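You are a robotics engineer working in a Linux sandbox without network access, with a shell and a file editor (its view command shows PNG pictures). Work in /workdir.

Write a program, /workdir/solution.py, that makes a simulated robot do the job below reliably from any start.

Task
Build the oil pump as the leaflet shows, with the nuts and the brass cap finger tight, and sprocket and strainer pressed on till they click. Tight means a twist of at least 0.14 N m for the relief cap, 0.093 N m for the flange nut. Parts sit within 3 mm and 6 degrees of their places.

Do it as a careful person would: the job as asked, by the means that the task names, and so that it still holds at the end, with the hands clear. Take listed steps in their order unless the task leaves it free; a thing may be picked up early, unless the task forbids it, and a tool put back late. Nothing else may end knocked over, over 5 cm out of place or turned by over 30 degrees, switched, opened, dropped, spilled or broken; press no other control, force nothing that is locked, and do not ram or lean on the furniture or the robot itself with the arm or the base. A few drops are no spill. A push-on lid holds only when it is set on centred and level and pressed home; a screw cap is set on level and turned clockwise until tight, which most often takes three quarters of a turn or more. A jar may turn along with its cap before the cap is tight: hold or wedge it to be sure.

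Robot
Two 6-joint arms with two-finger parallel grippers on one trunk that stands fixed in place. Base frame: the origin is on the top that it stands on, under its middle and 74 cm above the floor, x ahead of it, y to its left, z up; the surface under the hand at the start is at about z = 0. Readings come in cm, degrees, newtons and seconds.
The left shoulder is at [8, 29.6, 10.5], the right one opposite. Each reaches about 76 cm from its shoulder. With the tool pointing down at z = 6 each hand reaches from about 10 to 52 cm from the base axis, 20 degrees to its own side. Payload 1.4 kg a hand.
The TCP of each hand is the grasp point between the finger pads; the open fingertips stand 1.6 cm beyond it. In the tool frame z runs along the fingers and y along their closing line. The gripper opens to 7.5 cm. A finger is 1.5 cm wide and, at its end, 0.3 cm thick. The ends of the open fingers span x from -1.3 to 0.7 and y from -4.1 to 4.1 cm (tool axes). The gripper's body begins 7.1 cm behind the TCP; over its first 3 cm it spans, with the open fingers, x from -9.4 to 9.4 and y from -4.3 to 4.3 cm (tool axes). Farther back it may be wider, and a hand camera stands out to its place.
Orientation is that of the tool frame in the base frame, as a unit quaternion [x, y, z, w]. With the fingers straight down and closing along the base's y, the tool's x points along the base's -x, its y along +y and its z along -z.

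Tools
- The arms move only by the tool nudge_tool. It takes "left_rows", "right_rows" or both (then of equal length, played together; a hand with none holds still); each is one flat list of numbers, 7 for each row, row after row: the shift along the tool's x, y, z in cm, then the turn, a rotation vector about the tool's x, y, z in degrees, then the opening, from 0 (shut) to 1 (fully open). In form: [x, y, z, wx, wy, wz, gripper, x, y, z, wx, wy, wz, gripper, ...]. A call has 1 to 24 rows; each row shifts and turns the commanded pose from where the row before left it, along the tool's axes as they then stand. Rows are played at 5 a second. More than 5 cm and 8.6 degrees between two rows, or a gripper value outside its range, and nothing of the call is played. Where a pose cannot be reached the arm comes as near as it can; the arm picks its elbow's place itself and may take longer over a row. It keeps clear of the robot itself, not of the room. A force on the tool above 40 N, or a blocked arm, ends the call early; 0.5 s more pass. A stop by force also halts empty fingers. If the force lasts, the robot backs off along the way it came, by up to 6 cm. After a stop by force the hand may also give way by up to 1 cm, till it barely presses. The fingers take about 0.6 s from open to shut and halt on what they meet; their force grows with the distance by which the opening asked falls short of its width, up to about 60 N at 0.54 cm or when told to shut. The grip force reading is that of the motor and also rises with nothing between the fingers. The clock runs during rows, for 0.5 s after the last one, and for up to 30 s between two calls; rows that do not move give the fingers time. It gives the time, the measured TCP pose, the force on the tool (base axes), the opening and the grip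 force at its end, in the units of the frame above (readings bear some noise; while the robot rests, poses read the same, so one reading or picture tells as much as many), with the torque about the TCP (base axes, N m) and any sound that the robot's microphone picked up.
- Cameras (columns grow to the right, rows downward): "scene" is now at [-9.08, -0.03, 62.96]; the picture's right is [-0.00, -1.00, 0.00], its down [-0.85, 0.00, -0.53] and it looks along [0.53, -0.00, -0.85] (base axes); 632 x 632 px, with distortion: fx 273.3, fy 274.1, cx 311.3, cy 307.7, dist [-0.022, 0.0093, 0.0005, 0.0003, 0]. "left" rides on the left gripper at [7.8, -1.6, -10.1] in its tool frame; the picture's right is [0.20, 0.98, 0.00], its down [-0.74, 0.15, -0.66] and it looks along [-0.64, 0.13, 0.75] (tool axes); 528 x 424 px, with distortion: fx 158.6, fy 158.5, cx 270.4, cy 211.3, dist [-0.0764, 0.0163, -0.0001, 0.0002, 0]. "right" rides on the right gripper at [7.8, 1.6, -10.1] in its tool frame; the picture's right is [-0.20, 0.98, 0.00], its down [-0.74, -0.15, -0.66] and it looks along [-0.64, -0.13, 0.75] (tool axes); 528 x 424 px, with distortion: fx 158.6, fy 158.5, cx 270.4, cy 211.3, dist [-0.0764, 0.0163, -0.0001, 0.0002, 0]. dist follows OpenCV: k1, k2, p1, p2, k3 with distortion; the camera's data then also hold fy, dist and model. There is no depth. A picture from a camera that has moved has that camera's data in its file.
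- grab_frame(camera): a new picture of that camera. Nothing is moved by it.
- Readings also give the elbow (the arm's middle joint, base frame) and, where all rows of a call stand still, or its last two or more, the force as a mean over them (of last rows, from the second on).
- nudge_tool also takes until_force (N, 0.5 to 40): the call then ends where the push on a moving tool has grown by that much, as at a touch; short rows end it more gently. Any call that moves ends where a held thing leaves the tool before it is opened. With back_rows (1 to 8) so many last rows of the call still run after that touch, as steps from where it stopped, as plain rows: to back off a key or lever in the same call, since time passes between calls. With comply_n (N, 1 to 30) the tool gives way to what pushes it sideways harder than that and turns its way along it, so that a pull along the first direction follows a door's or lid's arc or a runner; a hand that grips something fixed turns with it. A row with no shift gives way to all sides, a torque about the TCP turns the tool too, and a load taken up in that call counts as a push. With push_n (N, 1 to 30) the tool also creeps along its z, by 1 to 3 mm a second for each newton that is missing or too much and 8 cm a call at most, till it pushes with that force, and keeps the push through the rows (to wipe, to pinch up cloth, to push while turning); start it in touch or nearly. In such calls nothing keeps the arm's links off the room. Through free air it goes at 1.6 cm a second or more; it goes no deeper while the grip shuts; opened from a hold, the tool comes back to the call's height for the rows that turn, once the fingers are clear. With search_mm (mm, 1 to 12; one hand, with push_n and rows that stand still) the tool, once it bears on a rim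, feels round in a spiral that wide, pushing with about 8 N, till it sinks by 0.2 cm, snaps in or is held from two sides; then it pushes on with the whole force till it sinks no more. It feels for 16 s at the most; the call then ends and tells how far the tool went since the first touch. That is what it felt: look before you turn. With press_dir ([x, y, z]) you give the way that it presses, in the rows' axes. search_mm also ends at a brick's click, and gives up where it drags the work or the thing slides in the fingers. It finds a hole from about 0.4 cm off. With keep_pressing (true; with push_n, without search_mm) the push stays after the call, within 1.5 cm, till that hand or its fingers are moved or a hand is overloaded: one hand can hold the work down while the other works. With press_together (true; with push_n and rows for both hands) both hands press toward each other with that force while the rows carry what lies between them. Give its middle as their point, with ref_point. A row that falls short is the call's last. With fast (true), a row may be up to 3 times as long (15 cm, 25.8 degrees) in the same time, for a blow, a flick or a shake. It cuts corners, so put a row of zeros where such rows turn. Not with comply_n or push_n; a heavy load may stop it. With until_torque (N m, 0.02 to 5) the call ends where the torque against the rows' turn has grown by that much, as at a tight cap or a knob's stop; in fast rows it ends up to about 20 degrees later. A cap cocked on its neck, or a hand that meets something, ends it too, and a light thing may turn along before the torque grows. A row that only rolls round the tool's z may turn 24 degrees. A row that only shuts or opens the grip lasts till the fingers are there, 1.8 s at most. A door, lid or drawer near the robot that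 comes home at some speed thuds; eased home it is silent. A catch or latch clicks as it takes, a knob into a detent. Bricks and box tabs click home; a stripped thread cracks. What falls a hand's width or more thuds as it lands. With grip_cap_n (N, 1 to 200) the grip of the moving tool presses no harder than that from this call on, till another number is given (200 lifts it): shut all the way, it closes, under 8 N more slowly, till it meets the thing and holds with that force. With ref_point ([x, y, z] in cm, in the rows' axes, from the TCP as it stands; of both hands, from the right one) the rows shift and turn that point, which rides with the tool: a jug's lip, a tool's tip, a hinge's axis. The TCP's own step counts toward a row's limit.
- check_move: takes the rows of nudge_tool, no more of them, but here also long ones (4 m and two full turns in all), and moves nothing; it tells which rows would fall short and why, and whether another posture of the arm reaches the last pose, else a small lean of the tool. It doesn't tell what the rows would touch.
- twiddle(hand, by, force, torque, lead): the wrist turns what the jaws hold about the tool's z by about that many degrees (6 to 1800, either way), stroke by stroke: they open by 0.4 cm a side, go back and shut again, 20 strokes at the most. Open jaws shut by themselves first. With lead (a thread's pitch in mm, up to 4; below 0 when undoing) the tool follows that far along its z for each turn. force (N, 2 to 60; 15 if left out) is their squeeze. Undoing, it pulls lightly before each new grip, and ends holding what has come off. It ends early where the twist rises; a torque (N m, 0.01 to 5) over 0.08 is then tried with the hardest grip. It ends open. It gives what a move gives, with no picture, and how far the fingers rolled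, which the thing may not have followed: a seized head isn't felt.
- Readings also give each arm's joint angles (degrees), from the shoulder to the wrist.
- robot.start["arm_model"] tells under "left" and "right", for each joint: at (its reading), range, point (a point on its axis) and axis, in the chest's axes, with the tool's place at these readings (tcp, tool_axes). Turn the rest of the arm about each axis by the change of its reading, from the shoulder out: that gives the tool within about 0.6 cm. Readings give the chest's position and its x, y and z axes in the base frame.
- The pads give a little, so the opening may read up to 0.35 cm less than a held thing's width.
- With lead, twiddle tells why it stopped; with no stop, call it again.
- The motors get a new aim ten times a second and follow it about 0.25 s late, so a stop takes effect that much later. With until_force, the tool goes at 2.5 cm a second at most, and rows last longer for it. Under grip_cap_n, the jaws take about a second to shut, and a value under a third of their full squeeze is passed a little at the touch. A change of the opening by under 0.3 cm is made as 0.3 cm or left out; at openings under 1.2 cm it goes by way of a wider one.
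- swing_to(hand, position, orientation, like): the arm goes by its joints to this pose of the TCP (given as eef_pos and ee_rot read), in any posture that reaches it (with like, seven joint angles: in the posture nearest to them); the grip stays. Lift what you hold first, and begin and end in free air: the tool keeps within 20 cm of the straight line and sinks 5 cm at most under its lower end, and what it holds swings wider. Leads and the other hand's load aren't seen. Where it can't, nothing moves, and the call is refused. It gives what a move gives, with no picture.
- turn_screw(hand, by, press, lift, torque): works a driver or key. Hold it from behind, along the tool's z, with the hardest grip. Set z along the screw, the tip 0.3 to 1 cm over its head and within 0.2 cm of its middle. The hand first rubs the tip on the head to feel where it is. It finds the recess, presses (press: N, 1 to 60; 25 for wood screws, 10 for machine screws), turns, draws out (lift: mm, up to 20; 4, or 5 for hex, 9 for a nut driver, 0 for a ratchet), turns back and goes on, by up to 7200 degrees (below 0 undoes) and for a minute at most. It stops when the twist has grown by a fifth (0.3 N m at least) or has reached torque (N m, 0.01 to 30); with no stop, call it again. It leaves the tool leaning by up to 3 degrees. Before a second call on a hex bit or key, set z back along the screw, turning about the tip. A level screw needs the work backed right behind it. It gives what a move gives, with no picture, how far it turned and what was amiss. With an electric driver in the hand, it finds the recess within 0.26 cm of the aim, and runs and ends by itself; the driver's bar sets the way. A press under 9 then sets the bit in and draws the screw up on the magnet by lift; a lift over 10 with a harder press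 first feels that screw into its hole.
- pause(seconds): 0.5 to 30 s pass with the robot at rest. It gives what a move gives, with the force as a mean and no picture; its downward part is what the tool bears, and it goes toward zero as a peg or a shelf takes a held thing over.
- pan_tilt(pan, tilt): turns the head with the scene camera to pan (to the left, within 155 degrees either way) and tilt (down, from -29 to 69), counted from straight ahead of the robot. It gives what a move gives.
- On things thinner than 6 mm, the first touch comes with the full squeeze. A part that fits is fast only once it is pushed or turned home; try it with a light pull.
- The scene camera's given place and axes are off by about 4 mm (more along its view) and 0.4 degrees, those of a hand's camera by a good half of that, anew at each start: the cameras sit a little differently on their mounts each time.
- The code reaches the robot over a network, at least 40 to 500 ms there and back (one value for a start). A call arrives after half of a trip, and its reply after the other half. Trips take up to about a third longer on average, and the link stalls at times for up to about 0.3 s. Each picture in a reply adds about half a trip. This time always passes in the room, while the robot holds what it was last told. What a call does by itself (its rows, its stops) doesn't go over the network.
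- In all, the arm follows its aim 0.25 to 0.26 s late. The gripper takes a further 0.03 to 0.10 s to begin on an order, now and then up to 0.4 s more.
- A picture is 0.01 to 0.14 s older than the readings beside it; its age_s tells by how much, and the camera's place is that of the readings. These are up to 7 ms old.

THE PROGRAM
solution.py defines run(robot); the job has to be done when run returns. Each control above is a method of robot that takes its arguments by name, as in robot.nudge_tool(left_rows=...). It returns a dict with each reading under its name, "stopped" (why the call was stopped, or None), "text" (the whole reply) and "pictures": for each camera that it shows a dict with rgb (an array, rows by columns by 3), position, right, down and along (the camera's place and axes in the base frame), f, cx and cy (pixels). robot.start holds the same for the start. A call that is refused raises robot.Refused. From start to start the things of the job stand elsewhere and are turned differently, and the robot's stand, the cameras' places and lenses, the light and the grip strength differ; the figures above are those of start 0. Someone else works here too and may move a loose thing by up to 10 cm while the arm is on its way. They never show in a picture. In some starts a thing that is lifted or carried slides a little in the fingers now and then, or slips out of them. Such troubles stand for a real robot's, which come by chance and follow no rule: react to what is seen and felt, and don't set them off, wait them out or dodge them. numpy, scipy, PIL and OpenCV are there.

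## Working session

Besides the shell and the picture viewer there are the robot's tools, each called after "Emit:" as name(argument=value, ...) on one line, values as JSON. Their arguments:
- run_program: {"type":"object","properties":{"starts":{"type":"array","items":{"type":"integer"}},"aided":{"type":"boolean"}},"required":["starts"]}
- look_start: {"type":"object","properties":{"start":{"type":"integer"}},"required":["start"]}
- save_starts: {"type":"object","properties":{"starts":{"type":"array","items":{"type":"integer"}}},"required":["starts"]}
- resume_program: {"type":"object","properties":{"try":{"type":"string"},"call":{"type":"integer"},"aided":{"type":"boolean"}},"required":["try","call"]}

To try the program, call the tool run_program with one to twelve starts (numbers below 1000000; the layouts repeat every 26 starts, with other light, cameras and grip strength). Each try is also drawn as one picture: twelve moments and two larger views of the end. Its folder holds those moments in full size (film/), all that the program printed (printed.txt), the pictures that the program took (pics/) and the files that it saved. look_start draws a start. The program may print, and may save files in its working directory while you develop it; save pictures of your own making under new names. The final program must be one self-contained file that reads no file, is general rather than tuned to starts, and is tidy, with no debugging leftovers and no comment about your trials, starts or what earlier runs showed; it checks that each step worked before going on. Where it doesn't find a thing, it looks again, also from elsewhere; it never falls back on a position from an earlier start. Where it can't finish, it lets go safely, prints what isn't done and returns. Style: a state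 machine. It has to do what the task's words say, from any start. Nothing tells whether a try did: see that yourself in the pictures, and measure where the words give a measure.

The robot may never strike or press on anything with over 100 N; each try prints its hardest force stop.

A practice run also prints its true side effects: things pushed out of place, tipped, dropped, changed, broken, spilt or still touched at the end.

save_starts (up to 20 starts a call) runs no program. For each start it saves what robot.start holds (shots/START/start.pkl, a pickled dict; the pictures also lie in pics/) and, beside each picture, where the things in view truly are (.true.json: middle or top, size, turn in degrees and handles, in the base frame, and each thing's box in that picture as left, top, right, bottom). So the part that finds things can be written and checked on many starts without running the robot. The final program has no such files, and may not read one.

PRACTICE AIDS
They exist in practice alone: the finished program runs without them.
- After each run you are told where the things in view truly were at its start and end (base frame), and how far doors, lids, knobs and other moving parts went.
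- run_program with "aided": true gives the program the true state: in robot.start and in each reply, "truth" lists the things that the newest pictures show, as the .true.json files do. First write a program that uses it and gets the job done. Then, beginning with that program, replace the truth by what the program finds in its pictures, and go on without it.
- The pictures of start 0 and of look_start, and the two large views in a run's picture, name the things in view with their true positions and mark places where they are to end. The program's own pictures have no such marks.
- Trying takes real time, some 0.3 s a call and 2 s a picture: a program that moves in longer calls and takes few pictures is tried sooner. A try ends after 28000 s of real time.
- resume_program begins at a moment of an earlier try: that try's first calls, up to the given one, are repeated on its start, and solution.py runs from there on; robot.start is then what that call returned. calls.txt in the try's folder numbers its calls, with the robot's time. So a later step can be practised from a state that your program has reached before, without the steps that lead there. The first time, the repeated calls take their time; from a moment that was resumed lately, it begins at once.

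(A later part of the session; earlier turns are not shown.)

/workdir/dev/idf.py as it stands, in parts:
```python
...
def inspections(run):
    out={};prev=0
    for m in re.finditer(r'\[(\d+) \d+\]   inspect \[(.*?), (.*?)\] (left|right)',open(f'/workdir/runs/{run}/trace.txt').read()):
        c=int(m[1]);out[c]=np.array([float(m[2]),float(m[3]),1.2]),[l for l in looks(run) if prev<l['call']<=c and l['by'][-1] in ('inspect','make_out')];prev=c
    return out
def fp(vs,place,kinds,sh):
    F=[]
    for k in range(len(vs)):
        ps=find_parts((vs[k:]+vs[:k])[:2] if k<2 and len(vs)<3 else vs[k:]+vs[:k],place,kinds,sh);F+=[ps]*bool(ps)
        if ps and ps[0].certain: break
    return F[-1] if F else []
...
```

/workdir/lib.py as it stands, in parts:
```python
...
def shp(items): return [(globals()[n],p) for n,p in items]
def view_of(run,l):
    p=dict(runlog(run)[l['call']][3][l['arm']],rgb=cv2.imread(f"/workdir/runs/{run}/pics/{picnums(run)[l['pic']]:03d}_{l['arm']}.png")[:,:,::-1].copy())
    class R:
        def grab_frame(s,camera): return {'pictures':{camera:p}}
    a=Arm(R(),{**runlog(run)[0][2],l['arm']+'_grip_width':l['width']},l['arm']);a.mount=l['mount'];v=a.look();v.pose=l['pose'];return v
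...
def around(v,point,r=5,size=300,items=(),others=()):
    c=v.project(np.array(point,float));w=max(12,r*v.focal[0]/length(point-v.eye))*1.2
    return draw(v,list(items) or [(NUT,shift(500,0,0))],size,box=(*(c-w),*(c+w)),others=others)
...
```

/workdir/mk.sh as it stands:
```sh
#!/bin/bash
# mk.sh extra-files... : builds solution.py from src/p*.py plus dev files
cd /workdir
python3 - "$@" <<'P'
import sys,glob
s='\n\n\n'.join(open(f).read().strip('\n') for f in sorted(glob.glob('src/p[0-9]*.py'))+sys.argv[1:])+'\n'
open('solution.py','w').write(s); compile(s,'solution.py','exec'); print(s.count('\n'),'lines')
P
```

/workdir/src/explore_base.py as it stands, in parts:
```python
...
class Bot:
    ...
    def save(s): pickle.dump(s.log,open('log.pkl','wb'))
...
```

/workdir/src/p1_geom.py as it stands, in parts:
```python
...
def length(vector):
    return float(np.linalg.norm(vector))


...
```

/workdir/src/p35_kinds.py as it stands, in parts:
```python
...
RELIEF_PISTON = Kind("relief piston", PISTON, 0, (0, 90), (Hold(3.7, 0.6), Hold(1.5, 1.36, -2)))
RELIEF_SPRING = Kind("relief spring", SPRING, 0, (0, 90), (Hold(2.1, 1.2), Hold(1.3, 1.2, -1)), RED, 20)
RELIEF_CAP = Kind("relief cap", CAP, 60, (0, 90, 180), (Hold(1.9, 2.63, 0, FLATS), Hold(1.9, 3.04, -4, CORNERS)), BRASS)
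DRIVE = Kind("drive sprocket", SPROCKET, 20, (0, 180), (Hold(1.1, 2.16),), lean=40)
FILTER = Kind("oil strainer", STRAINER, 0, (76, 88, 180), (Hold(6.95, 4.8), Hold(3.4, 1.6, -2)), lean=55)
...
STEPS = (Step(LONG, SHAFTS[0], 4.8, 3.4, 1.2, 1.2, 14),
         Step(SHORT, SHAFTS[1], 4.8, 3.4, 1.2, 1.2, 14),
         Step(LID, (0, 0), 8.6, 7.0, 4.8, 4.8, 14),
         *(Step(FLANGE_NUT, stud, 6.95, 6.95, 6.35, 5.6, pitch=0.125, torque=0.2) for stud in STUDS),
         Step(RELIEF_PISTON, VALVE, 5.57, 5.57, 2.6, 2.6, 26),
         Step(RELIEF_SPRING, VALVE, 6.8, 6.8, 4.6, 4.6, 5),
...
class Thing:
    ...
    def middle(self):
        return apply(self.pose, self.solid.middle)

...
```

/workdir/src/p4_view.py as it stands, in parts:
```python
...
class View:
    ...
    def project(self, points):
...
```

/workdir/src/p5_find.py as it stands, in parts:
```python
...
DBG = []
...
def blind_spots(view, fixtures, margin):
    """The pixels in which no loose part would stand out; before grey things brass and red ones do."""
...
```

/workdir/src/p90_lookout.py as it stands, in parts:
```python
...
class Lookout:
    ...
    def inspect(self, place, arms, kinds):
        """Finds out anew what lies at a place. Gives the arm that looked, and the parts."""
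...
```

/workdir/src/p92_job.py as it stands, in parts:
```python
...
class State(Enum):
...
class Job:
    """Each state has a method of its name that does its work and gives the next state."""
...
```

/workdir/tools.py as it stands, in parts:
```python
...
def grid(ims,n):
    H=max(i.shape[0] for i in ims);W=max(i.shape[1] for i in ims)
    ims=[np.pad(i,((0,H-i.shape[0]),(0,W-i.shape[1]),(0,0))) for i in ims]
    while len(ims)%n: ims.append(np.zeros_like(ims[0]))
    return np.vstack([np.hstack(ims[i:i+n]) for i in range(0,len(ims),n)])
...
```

```bash
cd /workdir && W=260 ./tr 027_start91 0 9000 'bearings|stroke|seated|bear |inhand|height|lowered|thread' | tail -50; echo; W=230 ./tr 027_start97 0 9000 'bearings|stroke|seated|bear |inhand|height|lowered|thread' | tail -30
```

```text
583 inspect [17,29] right [(nut,[17.27,28.59,.53],0,.62)]
584 grasp right lean 55 w 0 0 merit -4.93 q [74,41,97,-15,86,85] [67,32,113,-21,81,82] to [19.95,22.12,.01]
584 == SLIDE nut
591 SHORT right row 8 (row 8: the arm would meet the robots body; short by .6 cm and 1 degrees) [73.8,40.1,0,97.3,-14.4,85.9,85.3]
592 SHORT right row 4 (row 4: the arm would meet the robots body; short by .4 cm and 0 degrees) [73,39.2,0,99.6,-16.4,85.1,85.1]
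592 !! SETBACK FellShort a move of the right arm fell short [slide:1949,_mv:2532,move:1310,follow:1263,_play:1287]
607 inspect [25,14] right [(nut,[25.57,13.38,.52],0,.61)]
615 inspect [24,6] right [(nut,[24,5.2,.53],0,.59)]
623 inspect [19,0] right [(cap,[19.24,-.2,1.43],0,.71)]
631 inspect [16,13] right [(spring,[15.31,13.19,1.3],0,.75)]
652 inspect [26,13] left [(nut,[25.47,13.61,.53],0,.74)]
653 grasp left lean 7.5 w 1.29 3.09 merit 3.77 q [40,2,125,44,85,-27] [-36,3,111,58,92,23] to [28.26,44.67,5.6]
653 == TAKE nut
664 took [.77,.77,.77,.76,.77] 1.22 slip [.04,-0,-.01]
664 == SET_IN nut
669 TWOVIEW [.63,.58,.7,.69,.7,.7,.54,.55,.68,.7,.59,.6,.39,.4] [.02,-.01,.27,.01,-1.04,-0] [27.38,45.07,9.66] (T,[28.2,45.6,9.7],-120,1)
690 == LET_GO nut
693 == SCREW nut
772 == CHECK nut
782 inspect [24,5] left [(nut,[24.29,5.42,.53],0,.7)]
783 grasp left lean 7.5 w 1.29 3.09 merit 4.45 q [50,13,113,46,91,23] [-18,3,111,57,91,12] to [31.76,37.07,5.6]
783 == TAKE nut
795 took [.75,.76,.75,.75,.74] 1.22 slip [-.09,-0,.07]
795 == SET_IN nut
800 TWOVIEW [.56,.64,.63,.68,.63,.68,.53,.59,.65,.69,.58,.58,.44,.42] [0,-0,.12,-.02,-.86,0] [31.27,37.88,9.7] (T,[32,38.4,9.8],148,0)
820 == LET_GO nut
823 == SCREW nut
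902 == CHECK nut
911 inspect [17,28] left [(nut,[17.12,28.49,.53],0,.7)]
911 !!  there is no nut to be gripped where it was seen []
922 inspect [17,28] left [(nut,[17.14,28.47,.53],0,.72)]
922 !!  there is no nut to be gripped where it was seen []
933 inspect [17,28] left [(nut,[17.13,28.47,.53],0,.69)]
933 !!  there is no nut to be gripped where it was seen []
944 inspect [17,28] left [(nut,[17.13,28.47,.53],0,.7)]
944 !!  there is no nut to be gripped where it was seen []
973 inspect [17,28] left [(nut,[17.11,28.47,.53],0,.71)]
973 !!  there is no nut to be gripped where it was seen []
1010 inspect [17,28] left [(nut,[17.14,28.47,.53],0,.73)]
1010 !!  there is no nut to be gripped where it was seen []
1039 inspect [17,28] left [(nut,[17.12,28.47,.53],0,.68)]
1039 !!  there is no nut to be gripped where it was seen []
1068 inspect [17,28] left [(nut,[17.13,28.47,.53],0,.71)]
1068 !!  there is no nut to be gripped where it was seen []
1097 inspect [17,28] left [(nut,[17.13,28.47,.53],0,.69)]
1097 !!  there is no nut to be gripped where it was seen []
1126 inspect [17,28] left [(nut,[17.12,28.45,.53],0,.71)]
1126 !!  there is no nut to be gripped where it was seen []
1129 == FINISH nut
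1131 END 2889.73 592.61

251 == TAKE cover
255 !!  the cover is no longer where it was seen [take:1960,find_again:1934]
263 !!  there is no cover to be gripped where it was seen []
278 inspect [19,37] left [(cover,[15.5,38.92,1.06],0,.79)]
279 BARRED left [-73,-6,141,61,77,38] short: row 22,23 (row 22: the arm would meet the robots body; short by .3 cm and 0 degrees; no clear pos
288 inspect [15,39] left [(cover,[15.39,38.86,1.08],0,.83)]
289 BARRED left [-71,-11,142,59,81,41] short: row 22,23 (row 22: the arm would meet the robots body; short by .3 cm and 0 degrees; no clear pos
290 BARRED left [-75,-4,139,61,77,36] short: row 22,23 (row 22: the arm would meet the robots body; short by .3 cm and 0 degrees; no clear pos
291 BARRED left [-76,2,139,63,73,33] short: row 22,23 (row 22: the arm would meet the robots body; short by .5 cm and 0 degrees; no clear pos
292 BARRED left [-78,4,137,63,74,31] short: row 22,23 (row 22: the arm would meet the robots body; short by .4 cm and 0 degrees; no clear pos
293 BARRED left [-73,0,140,62,72,36] short: row 21,22,23 (row 21: the arm would meet the robots body; short by .3 cm and 0 degrees; no clear
293 !!  there is no cover to be gripped where it was seen []
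304 inspect [15,39] left [(cover,[15.4,38.88,1.08],0,.83)]
304 !!  there is no cover to be gripped where it was seen []
319 inspect [15,39] left [(cover,[15.44,38.83,1.08],0,.83)]
319 !!  there is no cover to be gripped where it was seen []
334 inspect [62,77] left [(sprocket,[58.34,73.76,.69],0,.72)]
342 inspect [15,39] left [(cover,[15.49,38.9,1.09],0,.83)]
342 !!  there is no cover to be gripped where it was seen []
357 inspect [15,39] left [(cover,[15.46,38.78,1.08],0,.84)]
357 !!  there is no cover to be gripped where it was seen []
372 inspect [15,39] left [(cover,[15.41,38.84,1.06],0,.83)]
372 !!  there is no cover to be gripped where it was seen []
387 inspect [15,39] left [(cover,[15.47,38.8,1.09],0,.84)]
387 !!  there is no cover to be gripped where it was seen []
402 inspect [62,77] left [(sprocket,[58.29,73.72,.68],0,.71)]
410 inspect [15,39] left [(cover,[15.42,38.83,1.08],0,.84)]
410 !!  there is no cover to be gripped where it was seen []
413 == FINISH cover
415 END 1336.97 216.85
```

```bash
cd /workdir && cat dev/only.py dev/idf.py; cat src/p4_view.py
```

```text
_ready = Job.get_ready
def _ready2(j):
    r = _ready(j)
    j.to_do = [STEPS[2], STEPS[3], STEPS[4], STEPS[5]] if j.bench.body.pose[1, 3] < 20 else [STEPS[0], STEPS[2], STEPS[9]]
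    return r
Job.get_ready = _ready2
import sys,re; sys.path.insert(0,'/workdir')
import lib
from lib import *
@lru_cache(None)
def inspections(run):
    out={};prev=0
    for m in re.finditer(r'\[(\d+) \d+\]   inspect \[(.*?), (.*?)\] (left|right)',open(f'/workdir/runs/{run}/trace.txt').read()):
        c=int(m[1]);out[c]=np.array([float(m[2]),float(m[3]),1.2]),[l for l in looks(run) if prev<l['call']<=c and l['by'][-1] in ('inspect','make_out')];prev=c
    return out
def fp(vs,place,kinds,sh):
    F=[]
    for k in range(len(vs)):
        ps=find_parts((vs[k:]+vs[:k])[:2] if k<2 and len(vs)<3 else vs[k:]+vs[:k],place,kinds,sh);F+=[ps]*bool(ps)
        if ps and ps[0].certain: break
    return F[-1] if F else []
def case(run,call,r=6):
    place,ls=inspections(run)[call];kinds=[k for k in KINDS if any(s.kind is k for s in STEPS[-ls[0]['todo']*(run[:3]!='023'):])]
    vs=[view_of(run,l) for l in ls]; DBG.clear(); sh=shp(ls[-1]['fixed'])
    ps=fp(vs,place,kinds,sh)
    print(run,call,[round(length(v.eye-place)) for v in vs],[(p.kind.name,p.middle.round(1),round(p.support,2)) for p in ps]); print('   ',sorted([d for d in DBG if d],key=lambda d:-d[-1])[:3])
    ims=[around(v,place,r,260,[p.shape for p in ps],sh) for v in (vs[0],vs[-1])]
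    v=vs[0];old=v.rgb;m=blind_spots(v,sh,.3);v.rgb=(np.array([(150,150,150),(220,180,0),(255,0,0),(0,90,0)],np.uint8)[v.foreground]//(1+2*m[...,None])).astype(np.uint8);ims.append(around(v,place,r,260));v.rgb=old
    return ims
if __name__=='__main__':
    a=sys.argv[1:];ims=[]
    for x in a:
        if '_' in x: run=x
        else: ims+=case(run,int(x))
    save('/workdir/tmp/v.png',grid(ims,6))
# ---------------------------------------------------------------------------
# Pictures, and fitting shapes to the edges in them
# ---------------------------------------------------------------------------

EDGE_CONTRAST = 5.0
DIRECTIONS = 12


class View:
    """A picture with its camera; pose takes the camera's frame to the base frame."""

    def __init__(self, picture):
        self.rgb = np.asarray(picture["rgb"])
        self.image = cv2.GaussianBlur(self.rgb.astype(np.float32), (0, 0), 0.6)
        self.image *= np.clip(150 / np.percentile(self.image[:len(self.image) * 3 // 5], 70), 0.8, 1.8)
        self.focal = np.array([picture["f"], picture.get("fy", picture["f"])])
        self.centre = np.array([picture["cx"], picture["cy"]]) - 0.5
        self.lens = np.array(picture.get("dist", np.zeros(5)), float)
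        axes = np.column_stack([picture["right"], picture["down"], picture["along"]])
        self.pose = shift(picture["position"])
        self.pose[:3, :3] = Rotation.from_matrix(axes).as_matrix()
        self.usable = np.zeros(self.rgb.shape[:2], np.uint8)
        self.usable[3:-3, 3:-3] = 1

    @property
    def eye(self):
        return self.pose[:3, 3]

    def project(self, points):
        local = (np.asarray(points, float) - self.eye) @ self.pose[:3, :3]
        depth = np.maximum(local[..., 2], 1e-3)
        x, y = (np.clip(local[..., k] / depth, -4, 4) for k in (0, 1))
        k1, k2, p1, p2, k3 = self.lens
        r2 = x * x + y * y
        gain = 1 + r2 * (k1 + r2 * (k2 + r2 * k3))
        bent = np.stack([x * gain + 2 * p1 * x * y + p2 * (r2 + 2 * x * x),
                         y * gain + p1 * (r2 + 2 * y * y) + 2 * p2 * x * y], -1)
        return bent * self.focal + self.centre

    def rays(self, pixels):
        flat = ((np.asarray(pixels, float) - self.centre) / self.focal).reshape(-1, 1, 2)
        flat = cv2.undistortPointsIter(flat, np.eye(3), self.lens, None, None, (cv2.TERM_CRITERIA_COUNT, 30, 0))
        return unit(np.c_[flat[:, 0], np.ones(len(flat))]) @ self.pose[:3, :3].T

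    def on_level(self, pixels, height):
        rays = self.rays(pixels)
        return self.eye + rays * ((height - self.eye[2]) / np.minimum(rays[:, 2:], -1e-3))

    def places(self, height):
        """For every pixel the point that it shows at a height."""
        high, wide = self.usable.shape
        rows, columns = combinations(np.arange(1.5, high, 4), np.arange(1.5, wide, 4))
        return cv2.resize(self.on_level(np.c_[columns, rows], height).reshape(len(set(rows)), -1, 3), (wide, high))

    def sample(self, pixels, image=None, smooth=cv2.INTER_LINEAR):
        """Values of an image at pixels, which are given as an array of two dimensions or three."""
        image = self.image if image is None else image
        grid = np.asarray(pixels, np.float32)
        if grid.size == 0:
            return np.zeros(grid.shape[:-1] + image.shape[2:], image.dtype)
        values = cv2.remap(image, grid.reshape(len(grid), -1, 2), None, smooth)
        return values.reshape(grid.shape[:-1] + image.shape[2:])

    def shows(self, pixels):
        return self.sample(pixels, self.usable, cv2.INTER_NEAREST) > 0

    @cached_property
    def colours(self):
        """How much greyer (less green), warmer (red against blue) and lighter each pixel is than the bench."""
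        red, green, blue = np.moveaxis(np.log(self.image + 6), -1, 0)
        colours = np.stack([(red + blue) / 2 - green, red - blue, green], -1)
        bench = (np.abs(colours[..., 0] + 0.14) < 0.06) & (np.abs(colours[..., 1]) < 0.35) & (green > 4.2)
        return colours - (np.median(colours[bench], 0) if bench.sum() > 2000 else np.float32((-0.13, 0, 4.9)))

    @cached_property
    def foreground(self):
        """For each pixel the colour of the part that it may show, or -1 for the bare bench or the blue plate."""
        soft = cv2.GaussianBlur(np.log(self.image + 25), (0, 0), 0.7)
        slope = np.hypot(*(contrast(cv2.Scharr(soft, -1, *order, scale=1 / 32)) for order in ((1, 0), (0, 1))))
        edges = slope > 0.022 + 3 * np.percentile(slope[self.usable > 0], 25)
        greyer, warmer, lighter = np.moveaxis(cv2.GaussianBlur(self.colours, (0, 0), 1), -1, 0)
        blue = warmer < -0.45
        marked = ~grown(~grown(edges, 2), 3) & ~grown(blue, 3)
        marked |= ~blue & ((np.abs(greyer) > 0.065) | (warmer > 0.3) | (lighter < -1.1))
        holes, _ = ndimage.label(~marked)
        marked |= np.bincount(holes.ravel())[holes] < 150
        colour = np.where(warmer < 0.4, GREY, np.where(greyer > 0.3 * warmer, RED, BRASS))
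        return np.where(marked, colour, -1)

    def polygons(self, solid, pose):
        """Convex polygons, in whole pixels, that together cover a solid."""
        points = apply(pose, np.vstack(solid.pieces))
        ahead = unit(points - self.eye) @ self.pose[:3, 2] > 0.3
        pixels = np.round(self.project(points)).astype(np.int32)
        piece = np.repeat(np.arange(len(solid.pieces)), [len(piece) for piece in solid.pieces])
        return [cv2.convexHull(pixels[ahead & (piece == number)]) for number in np.unique(piece[ahead])]

    def covered_by(self, shapes):
        mask = np.zeros_like(self.usable)
        for solid, pose in shapes:
            for polygon in self.polygons(solid, pose):
                cv2.fillConvexPoly(mask, polygon, 1)
        return mask > 0

    def leave_out(self, centres, radii):
        """Marks the pixels that some balls cover as not usable."""
        for centre, radius in zip(centres, radii):
            if (centre - self.eye) @ self.pose[:3, 2] > radius:
                rim = apply(shift(centre) @ turn(turn_between(UP, unit(centre - self.eye))),
                            np.c_[circle(1.1 * radius, corners=12), np.zeros(12)])
                cv2.fillConvexPoly(self.usable, cv2.convexHull(self.project(rim).clip(-9999, 9999).astype(np.int32)), 0)

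    @cached_property
    def edge_distances(self):
        """For each of the directions, every pixel's distance from an edge whose normal points that way."""
        soft = cv2.GaussianBlur(self.image, (0, 0), 0.6)
        dx, dy = (cv2.Scharr(soft, -1, *order, scale=1 / 32) for order in ((1, 0), (0, 1)))
        xx, yy = contrast(dx) ** 2, contrast(dy) ** 2
        angle = np.arctan2(contrast(dx + dy) ** 2 - xx - yy, xx - yy) / 2
        size = np.sqrt(xx + yy) * 100
        edges = cv2.Canny((size * np.cos(angle)).astype(np.int16), (size * np.sin(angle)).astype(np.int16),
                          70 * EDGE_CONTRAST, 130 * EDGE_CONTRAST, L2gradient=True) > 0
        sector = angle / np.pi * DIRECTIONS
        maps = [edges & (np.abs(wrap(sector - k, DIRECTIONS)) < 1.2) for k in range(DIRECTIONS)]
        maps = np.stack([cv2.distanceTransform((~m).astype(np.uint8), cv2.DIST_L2, 3) for m in maps])
        return np.minimum(maps, 100)


class Outline:
    """The edges of a solid as one view should show them."""

    def __init__(self, view, solid, pose, others=()):
        index = solid.edges_seen_from(apply(inverse(pose), view.eye))
        self.whole = len(index)
        index = index[view.shows(view.project(apply(pose, solid.points[index])))]
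        for other, other_pose in others:
            back = inverse(other_pose)
            index = index[~other.hides(apply(back @ pose, solid.points[index]), apply(back, view.eye))]
        self.view, self.index = view, index
        self.points, self.along, self.dark_on_left = solid.points[index], solid.along[index], solid.dark_on_left[index]

    def place(self, pose):
        """The points in the base frame, their pixels, and the edges' directions and normals there."""
        points = apply(pose, self.points)
        pixels = self.view.project(points)
        along = unit(self.view.project(points + 0.02 * self.along @ pose[:3, :3].T) - pixels)
        return points, pixels, along, along[:, ::-1] * (1, -1)

    def measure(self, pose, reach):
        """Looks across each edge for the picture's edge.

        Gives the points, the pixels that each moves across its edge per cm, the way
        to the edge in pixels, and a weight that is zero where there is none.
        """
        points, pixels, along, normals = self.place(pose)
        offsets = np.arange(-reach - 1.5, reach + 1.51, 0.5)
        lines = pixels[:, None] + offsets[:, None] * normals[:, None]
        profile = sum(self.view.sample(lines + side * along[:, None], smooth=cv2.INTER_CUBIC)
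                      for side in (-0.8, 0, 0.8)) / 3
        change = profile[:, 2:] - profile[:, :-2]
        slope = contrast(change) * self.view.shows(lines[:, 1:-1])
        before, here, after = slope[:, :-2], slope[:, 1:-1], slope[:, 2:]
        strength = here ** 2 / (here ** 2 + EDGE_CONTRAST ** 2)
        peaks = (here > before) & (here >= after) & (before > 0) & (after > 0)
        peaks[self.dark_on_left] &= change[self.dark_on_left, 1:-1].sum(-1) < 0
        merit = peaks * strength * here ** 0.3 * np.exp(-0.7 * (offsets[2:-2] / reach) ** 2)
        best = np.arange(len(points)), merit.argmax(1)
        bend = np.minimum(before[best] - 2 * here[best] + after[best], -1e-6)
        way = offsets[2:-2][best[1]] + 0.25 * np.clip((before[best] - after[best]) / bend, -1, 1)
        gain = np.stack([np.sum((self.view.project(points + step) - pixels) * normals, 1) / 0.01
                         for step in np.eye(3) * 0.01], 1)
        return points, gain, way, strength[best] * peaks[best]


def contrast(change):
    """The size of a colour difference, with hue counted more than brightness."""
    grey = change.mean(-1)
    return np.sqrt(grey ** 2 + 2.0 * np.sum((change - grey[..., None]) ** 2, -1))


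def grown(mask, pixels):
    return cv2.dilate(mask.astype(np.uint8), np.ones((2 * pixels + 1,) * 2, np.uint8)) > 0


def covariance(doubt):
    return np.asarray(doubt, float) if np.ndim(doubt) == 2 else np.diag(np.square(doubt))


@dataclass
class Fit:
    pose: np.ndarray
    support: float
    count: int
    doubt: np.ndarray


def fit(solid, pose, views, doubt, pivot=None, others=(), reaches=(4, 3, 2, 1.5, 1.5), expected=None):
    """Moves a solid (or one for each view) till its edges lie on those of the views.

    doubt tells how far it may be off the expected pose: along the axes of pivot in cm,
    then about them in degrees, or as a covariance. support is the share of its edges found.
    """
    shapes = solid if isinstance(solid, list) else [solid] * len(views)
    expected = pose if expected is None else expected
    pivot = shift(expected[:3, 3]) if pivot is None else pivot
    back = inverse(pivot)
    stiffness = np.linalg.inv(covariance(doubt))
    information, support, count = stiffness, 0.0, 0
    for round_, reach in enumerate(reaches):
        if round_ % 2 == 0:
            outlines = [Outline(view, shape, pose, others) for view, shape in zip(views, shapes)]
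            outlines = [outline for outline in outlines if len(outline.points) > 3]
        if not outlines:
            return Fit(pose, 0.0, 0, covariance(doubt))
        measured = [outline.measure(pose, reach) for outline in outlines]
        points, gain, way, weight = (np.concatenate(column) for column in zip(*measured))
        gain = gain @ pivot[:3, :3]
        slopes = np.c_[gain, np.radians(np.cross(apply(back, points), gain))]
        strayed = straying(pivot, pose @ inverse(expected) @ pivot)
        step = np.zeros(6)
        for scale in np.array([1.0, 0.6, 0.4, 0.3, 0.3]) * reach:
            trust = weight / (1 + ((way - slopes @ step) / scale) ** 2) ** 2 / max(1.0, reach / 2) ** 2
            information = slopes.T @ (slopes * trust[:, None]) + stiffness
            step = np.linalg.solve(information, slopes.T @ (trust * way) - stiffness @ strayed)
        pose = pivot @ shift(step[:3]) @ turn(step[3:]) @ back @ pose
        support, count = float(np.mean(weight * np.exp(-((way - slopes @ step) / 0.9) ** 2))), len(way)
    return Fit(pose, support, count, np.linalg.inv(information))


def search(solid, pose, view, doubt, pivot=None, others=(), tries=3000, keep=4):
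    """The few distinct poses, within about twice the doubt, whose edges lie nearest to those of the view."""
    outline = Outline(view, solid, pose, others)
    if len(outline.points) < 4:
        return [pose]
    random = np.random.default_rng(0)
    pivot = shift(pose[:3, 3]) if pivot is None else pivot
    local = inverse(pivot) @ pose
    some = random.permutation(len(outline.points))[:120]
    ends = apply(local, np.r_[outline.points[some], outline.points[some] + 0.05 * outline.along[some]])
    limit = np.array(view.usable.shape[::-1]) - 1

    def distances(steps):
        turns = pivot[:3, :3] @ Rotation.from_rotvec(steps[:, 3:], degrees=True).as_matrix()
        placed = ends @ turns.transpose(0, 2, 1) + apply(pivot, steps[:, :3])[:, None]
        pixels, ahead = np.split(view.project(placed), 2, axis=1)
        along = ahead - pixels
        sector = np.round(np.arctan2(-along[..., 0], along[..., 1]) / np.pi * DIRECTIONS).astype(int)
        cell = np.clip(np.round(pixels).astype(int), 0, limit)
        return pixels, view.edge_distances[sector % DIRECTIONS, cell[..., 1], cell[..., 0]]

    scale = np.linalg.cholesky(covariance(doubt)).T
    steps = random.normal(size=(tries, 6)) @ scale
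    pixels, gaps = distances(steps)
    scatter = float(np.median(np.linalg.norm(pixels - pixels.mean(0), axis=-1)))
    for share, survivors in ((0.3, 30), (0.15, 16), (0.07, 8), (0.0, keep)):
        tolerance = max(1.2, share * scatter)
        merit = np.mean(1 / (1 + (gaps / tolerance) ** 2), 1)
        best = []
        while len(best) < survivors and merit.max() > 0:
            best.append(merit.argmax())
            merit[np.abs(pixels[:, :12] - pixels[best[-1], :12]).mean((1, 2)) < max(1.0, tolerance / 3)] = 0
        steps = steps[best]
        if share:
            brood = np.repeat(steps, tries // 3 // len(steps), 0)
            steps = np.r_[steps, brood + random.normal(size=brood.shape) @ scale * share]
            pixels, gaps = distances(steps)
    return [pivot @ shift(step[:3]) @ turn(step[3:]) @ local for step in steps]
```

View /workdir/runs/027_start98/film.png

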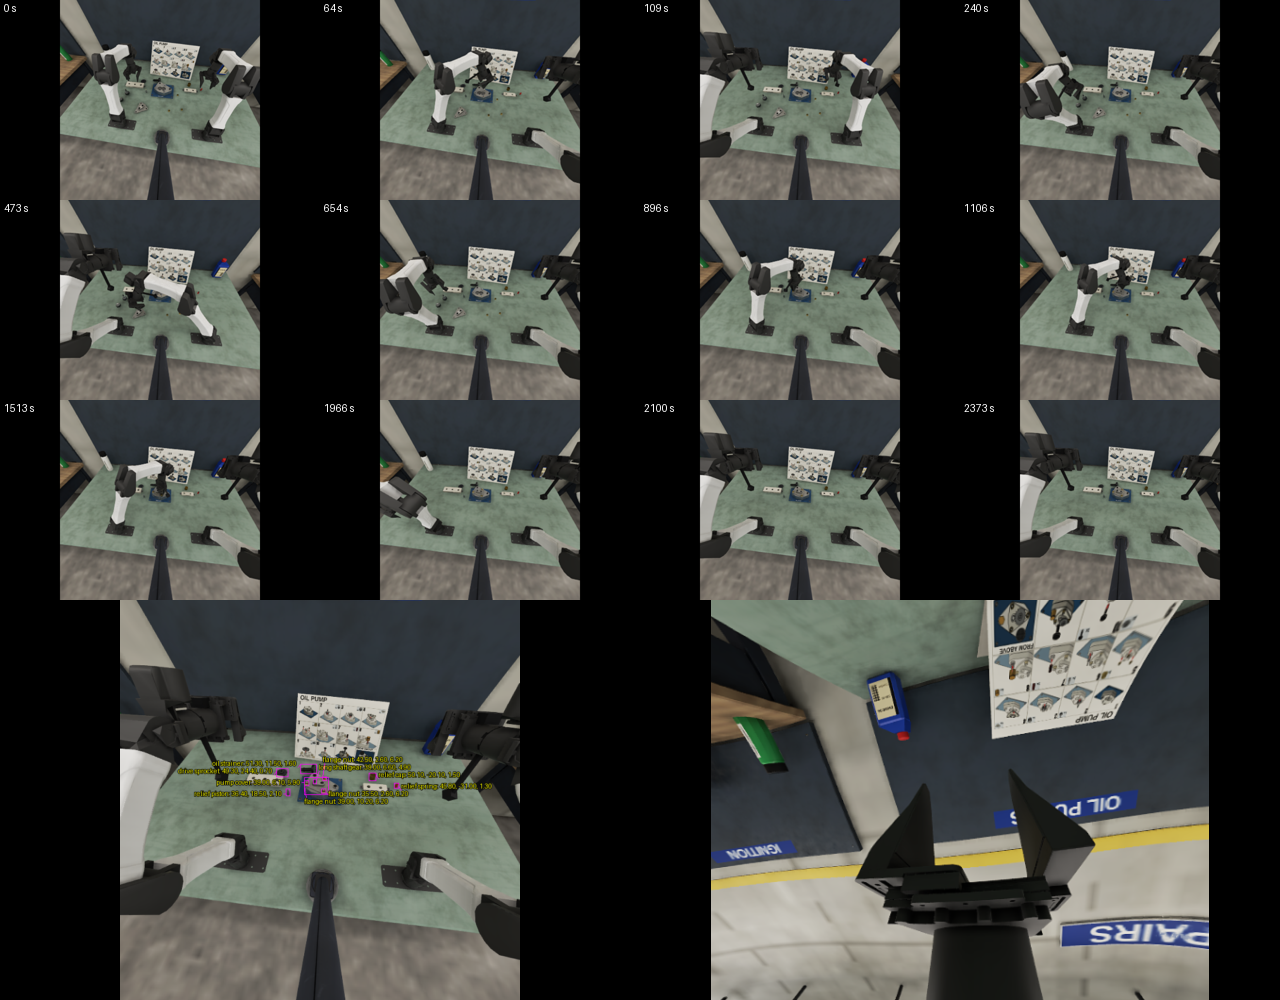

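```bash
cd /workdir && cat > dev/peek.py <<'E'
def _peek(j):
    for place in PEEK:
        for k in range(2):
            j.lookout.inspect(np.array([*place, 1.2]), [j.bench.arms[k]], [s.kind for s in STEPS[6:]])
    return State.DONE
PEEK = [(36.3, 18.7)]
Job.search = _peek
E
./mk.sh dev/trace.py dev/peek.py; W=200 ./tr 027_start98 762 1014 'bearings' | head -60
```

```text
2560 lines
762 == SCREW nut
766 seated [.7,.64,.63] (123,6.27,[-0,-.02,.03,.02,0,-1.17]) (T,[42.5,2.6,6.9],-165,0)
771 stroke fast -21 w 1.22 1.22 tq -.03 [-4.9,3.2,1.5,.09] [.08,.1,.4]
776 stroke fast -60 w 1.22 1.22 tq 0 [4.6,-3.2,3.9,.08] [.07,.08,.39]
779 seated [.71,.58,.59] (129,6.31,[.01,.01,.08,-.01,.03,3]) (T,[42.5,2.6,6.8],113,0)
783 stroke fast -60 w 1.22 1.22 tq -.04 [-4.5,.8,.1,.07] [-.01,.03,.32]
789 stroke fast -61 w 1.22 1.22 tq -.02 [-5.5,4.9,.4,.06] [.02,-.09,.17]
792 seated [.71,.58,.57] (130,6.22,[.01,.01,-.05,-.03,.02,1.59]) (T,[42.5,2.6,6.8],-7,0)
795 stroke fast -60 w 1.22 1.22 tq -.01 [-7.9,4.9,-.7,.06] [.02,.09,.25]
800 stroke fast -60 w 1.22 1.22 tq .01 [3.3,-3,2.2,0] [.03,.07,.35]
803 seated [.72,.55,.55] (130,6.23,[.01,0,.06,-.01,0,1.37]) (T,[42.5,2.6,6.8],-127,0)
808 stroke fast -60 w 1.22 1.22 tq -.02 [2.8,-2.2,3.6,.06] [.05,.09,.41]
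814 stroke fast -60 w 1.22 1.22 tq -.01 [.4,-1,1.2,.1] [.07,.13,.37]
817 seated [.73,.52,.51] (127,6.18,[-.01,.01,0,.01,-.05,2.86]) (T,[42.5,2.6,6.7],113,0)
822 stroke fast -60 w 1.22 1.22 tq .02 [2.6,-1.6,2.5,.07] [.09,.11,.25]
827 stroke fast -60 w 1.22 1.22 tq -.11 [4.7,-3.6,3.5,.09] [.01,-.02,.44]
830 seated [.72,.58,.57] (130,6.12,[0,0,-.02,-.03,.01,1.31]) (T,[42.5,2.6,6.7],-7,0)
835 stroke fast -60 w 1.22 1.22 tq 0 [4.2,-.6,3,.06] [.08,.09,.29]
842 stroke fast -60 w 1.22 1.22 tq -.02 [-1,.1,2.1,.03] [-.05,.03,.26]
845 seated [.73,.55,.56] (129,6.02,[-0,.01,-.05,-.03,-.03,1.44]) (T,[42.5,2.6,6.6],-127,0)
849 stroke fast -60 w 1.22 1.22 tq -.06 [-.8,1,2.2,.03] [.01,.01,.33]
855 stroke fast -60 w 1.22 1.22 tq .03 [-8.6,5.4,-.4,.13] [-.02,.09,.38]
858 seated [.72,.59,.6] (130,5.99,[.01,.01,.01,-.02,.01,.7]) (T,[42.5,2.6,6.6],113,0)
863 stroke fast -60 w 1.22 1.22 tq .01 [-.7,1.3,1.8,.04] [.04,.07,.3]
868 stroke fast -60 w 1.22 1.22 tq -.02 [4.9,-4.5,3.8,.11] [.09,.12,.42]
871 seated [.71,.58,.6] (127,5.98,[-.01,.01,.04,-.02,-.03,2.98]) (T,[42.5,2.6,6.6],-7,0)
875 stroke fast -60 w 1.22 1.22 tq .01 [-5.5,2.1,-.5,.09] [-.05,-.08,.37]
881 stroke fast -60 w 1.56 1.56 tq -.02 [3.9,-2.2,.2,-.04] [-.04,-0,.13]
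884 seated [.71,.59,.59] (130,5.94,[-0,0,0,0,.03,.28]) (T,[42.5,2.6,6.5],-127,0)
888 stroke fast -60 w 1.6 1.56 tq .03 [-3.4,1.7,.3,.06] [.02,.09,.12]
894 stroke fast -60 w 1.22 1.22 tq -.03 [-3.1,1.5,.7,.02] [-0,-.01,.44]
897 seated [.71,.63,.63] (130,5.95,[.01,.01,.06,-.04,.04,.14]) (T,[42.5,2.6,6.5],113,0)
902 stroke fast -60 w 1.22 1.22 tq -.02 [2,.2,2.5,.04] [-0,-.06,.25]
907 stroke fast -60 w 1.22 1.22 tq -.02 [2.5,-1.8,1.3,.05] [-.01,.22,.41]
910 seated [.7,.59,.6] (130,5.91,[.01,0,0,-.01,.08,-.07]) (T,[42.5,2.6,6.4],-7,0)
915 stroke fast -60 w 1.22 1.22 tq .05 [-2.8,1.9,.2,.07] [.1,.05,.15]
922 stroke fast -60 w 1.22 1.22 tq -.07 [-1.9,2.1,.1,.05] [.08,.02,.13]
925 seated [.7,.57,.57] (127,5.87,[0,.01,0,-.02,.01,2.84]) (T,[42.5,2.6,6.4],-127,0)
929 stroke fast -60 w 1.22 1.22 tq -.05 [4.9,-2.5,2.2,.05] [.13,.01,.59]
935 stroke fast -60 w 1.22 1.22 tq -.01 [-2.4,2.2,.1,.05] [-.02,.08,.24]
938 seated [.7,.56,.57] (116,5.78,[0,0,-.04,.02,-.01,3.97]) (T,[42.5,2.6,6.3],113,0)
942 stroke fast -60 w 1.22 1.22 tq -.01 [3.3,-2.8,2.6,.08] [.04,.06,.29]
948 stroke fast -60 w 1.22 1.22 tq -.03 [-1.9,1.3,1.2,.05] [.08,.06,.2]
951 seated [.7,.59,.59] (111,5.78,[-0,.01,.04,-.02,-0,2.6]) (T,[42.5,2.6,6.3],-7,0)
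956 stroke fast -60 w 1.22 1.22 tq .01 [-2,1.2,.6,.09] [-.03,.11,.3]
963 stroke fast -60 w 1.22 1.22 tq -.04 [2.2,-2.3,3,.05] [.06,.12,.2]
966 seated [.69,.63,.63] (111,5.74,[-0,.01,0,-.04,-.01,2.13]) (T,[42.5,2.6,6.3],-127,0)
971 stroke fast -60 w 1.22 1.22 tq -.05 [-3.9,3.6,.4,.05] [.04,.23,.3]
977 stroke fast -60 w 1.22 1.22 tq .01 [5.8,-3.9,2.6,.09] [.08,.13,.34]
980 seated [.7,.58,.58] (110,5.7,[-.01,.01,.01,-.04,-.04,1.08]) (T,[42.5,2.6,6.2],113,0)
985 stroke fast -60 w 1.22 1.22 tq -.02 [-2.6,1.4,.5,.04] [.02,.28,.18]
991 stroke fast -60 w 1.22 1.22 tq -.02 [-.3,-.4,2,.05] [.07,.1,.47]
994 seated [.7,.57,.58] (110,5.67,[.01,0,.02,-.01,.01,.58]) (T,[42.5,2.6,6.2],-7,0)
999 stroke fast -60 w 1.22 1.22 tq -.05 [-3.7,2.8,-.3,.09] [.1,.04,.21]
1006 stroke fast stop -30 w 1.22 1.22 tq .01 [.4,-1.3,.7,-.09] [0,0,0]
1009 seated [.67,.6,.61] (104,5.61,[.01,-.01,-.03,0,0,-.75]) (T,[42.5,2.6,6.2],-97,0)
1012 stroke slow stop -2 w 1.19 1.19 tq .07 [1,-1.1,-.2,-.05] [0,0,0]
1014 == CHECK nut
```

Emit:
run_program(starts=[98], aided=true)

```text
start 98: the program ran to its end; ended at 100 s after 78 calls; force stops 0; side effects: none; picture: runs/028_start98/film.png
truly, at the start (base frame, cm): long shaft gear middle [31.7, 34.4, 3.7], turned -74.0 degrees; short shaft gear middle [24.3, 37.3, 2.4], turned 132.0 degrees; pump cover middle [19.4, 19.8, 1.1], turned -38.0 degrees; relief piston middle [36.4, 18.5, 2.1], turned -113.0 degrees; relief spring middle [45.8, -31.0, 1.3], turned 124.0 degrees; flange nut middle [21.0, -3.2, 0.6], turned -4.0 degrees; flange nut middle [23.4, -13.3, 0.6], turned 97.0 degrees; flange nut middle [37.2, -9.8, 0.6], turned -109.0 degrees; relief cap middle [50.1, -20.1, 1.5], turned -7.0 degrees; drive sprocket middle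 [49.3, 24.4, 0.7], turned 164.0 degrees; oil strainer middle [51.3, 11.5, 1.6], turned 60.0 degrees; leaflet middle [68.5, -1.9, 13.3], turned -96.0 degrees; engine oil bottle middle [73.0, -55.0, 10.2], turned -89.0 degrees
truly, at the end (base frame, cm): long shaft gear middle [31.7, 34.4, 3.7], turned -74.0 degrees; short shaft gear middle [24.3, 37.3, 2.4], turned 132.0 degrees; pump cover middle [19.4, 19.8, 1.1], turned -38.0 degrees; relief piston middle [36.4, 18.5, 2.1], turned -113.0 degrees; relief spring middle [45.8, -31.0, 1.3], turned 124.0 degrees; flange nut middle [21.0, -3.2, 0.6], turned -4.0 degrees; flange nut middle [23.4, -13.3, 0.6], turned 97.0 degrees; flange nut middle [37.2, -9.8, 0.6], turned -109.0 degrees; relief cap middle [50.1, -20.1, 1.5], turned -7.0 degrees; drive sprocket middle [49.3, 24.4, 0.7], turned 164.0 degrees; oil strainer middle [51.3, 11.5, 1.6], turned 60.0 degrees; leaflet middle [68.5, -1.9, 13.3], turned -96.0 degrees
Not done: long shaft gear, short shaft gear, pump cover, flange nut, flange nut, flange nut, relief piston, relief spring, relief cap, drive sprocket, oil strainer
```

```bash
cd /workdir && W=200 ./tr 028_start98 0 9000 'xxx' | tail -8; ls runs/028_start98/pics | wc -l; python3 - <<'E'
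import sys; sys.path.insert(0,'dev')
from idf import *
run='028_start98'
ims=[]
for c in inspections(run):
    place,ls=inspections(run)[c]
    vs=[view_of(run,l) for l in ls]; sh=shp(ls[-1]['fixed']); DBG.clear()
    ps=fp(vs,place,[RELIEF_PISTON,RELIEF_SPRING,RELIEF_CAP,DRIVE,FILTER],sh)
    print(c,[round(length(v.eye-place)) for v in vs],[(p.kind.name,p.middle.round(1),round(p.support,2)) for p in ps]); print('   ',sorted([d for d in DBG if d],key=lambda d:-d[-1])[:4])
    for v in vs[:3]:
        ims.append(around(v,place+[0,0,1],4,260,[],sh))
        old=v.rgb;m=blind_spots(v,sh,.3);v.rgb=(np.array([(150,150,150),(220,180,0),(255,0,0),(0,90,0)],np.uint8)[v.foreground]//(1+2*m[...,None])).astype(np.uint8);ims.append(around(v,place+[0,0,1],4,260));v.rgb=old
save('tmp/v.png',grid(ims,6))
E
```

```text
0 == GET_READY long 
28 bearings True [.41,.8,.8,.8,.8] [-.48,.05,.01,.69,.91,-.29]
42 bearings True [.71,.71,.71,.71,.71] [-.57,-.37,.37,-.55,-2.38,-.47]
50 body [38.64,5.15] -90.46 [[-.7,-0,0,.4,-1.2,.1,-.5,.3,-.3,.1,-.7],[.6,.1,-.5,-1.8,1.1,-.1,-1.3,.3,-.4,-0,-.8]]
60 inspect [36,19] right [(piston,[36.09,18.67,2.13],0,.63)]
78 inspect [36,19] left [(piston,[36.08,19,2.1],0,.37)]
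78 END 115.1 11.92
46
60 [20, 20] [('relief piston', array([36.1, 18.7,  2.1]), 0.63)]
    [('relief piston', 0, 0.84, [0.62, 0.65], 283, 6.6), ('relief piston', 90, 0.79, [0.47, 0.25], 255, 0.7)]
78 [20, 20, 20, 20] [('relief piston', array([36.1, 19. ,  2.1]), 0.35)]
    [('relief piston', 0, 0.75, [0.46, 0.3, 0.29, 0.36], 504, 1.5), ('relief piston', 0, 0.62, [0.39, 0.45, 0.3, 0.32], 504, 1.2), ('relief piston', 0, 0.37, [0.32, 0.33, 0.39, 0.28], 504, 0.2), ('relief piston', 90, 0.67, [0.31, 0.25, 0.2, 0.18], 639, -1.9)]
```

View /workdir/tmp/v.png

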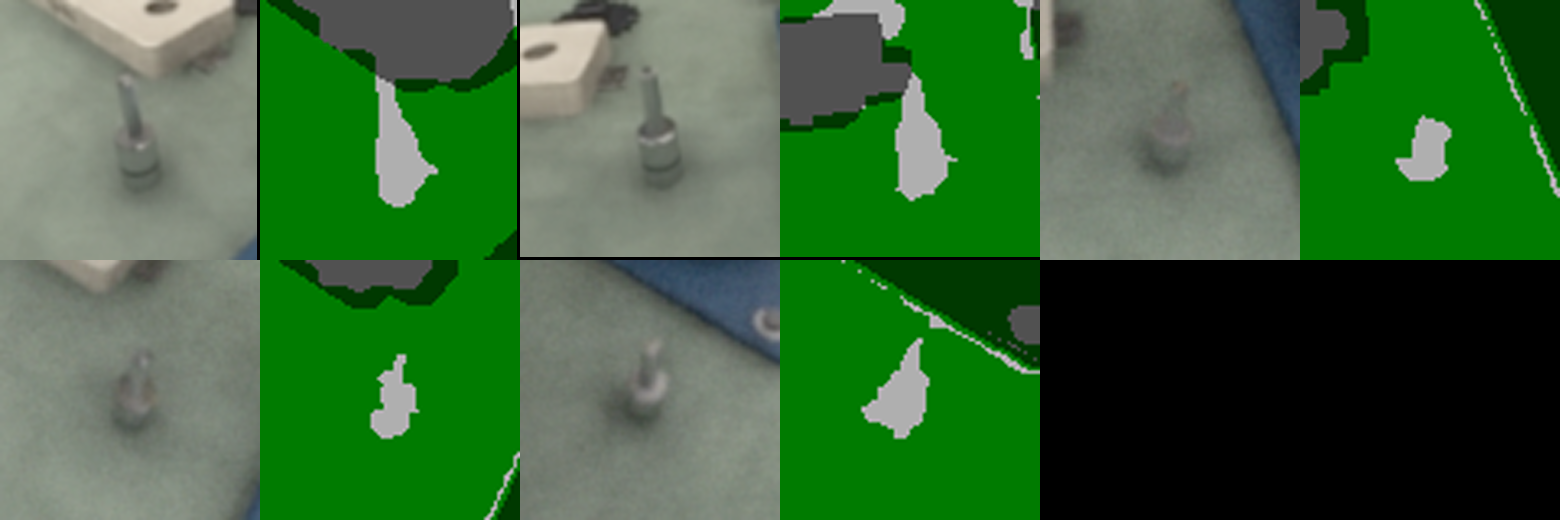

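```bash
cd /workdir && python3 - <<'E'
import sys; sys.path.insert(0,'dev')
from idf import *
run='028_start98'
ims=[]
for c in inspections(run):
    place,ls=inspections(run)[c]
    vs=[view_of(run,l) for l in ls]
    for v in vs[:3]:
        u=v.project(place).astype(int)
        g=v.image[u[1]-25:u[1]+25,u[0]-25:u[0]+25]
        print(c,u,np.percentile(v.rgb[:254],70),np.median(g,(0,1)).round(), (v.eye-place).round(1), np.median(np.abs(np.diff(v.image[...,1],axis=1))).round(2))
    ims+=[v.rgb[::-1,::-1].copy() for v in vs[:2]]
save('tmp/v.png',grid(ims,2))
E
```

```text
60 [285 129] 131.0 [117. 127. 109.] [ -7.3 -13.2  13.1] 0.83
60 [282 127] 115.0 [123. 134. 115.] [-15.4  -4.1  11.9] 0.75
78 [261 125] 105.0 [115. 128. 111.] [-10.2   3.8  16.9] 1.4
78 [265 129] 118.0 [114. 127. 110.] [-8.5 -4.2 17.5] 1.5
78 [259 128] 109.0 [115. 127. 111.] [-3.8  8.7 17.5] 1.54
```

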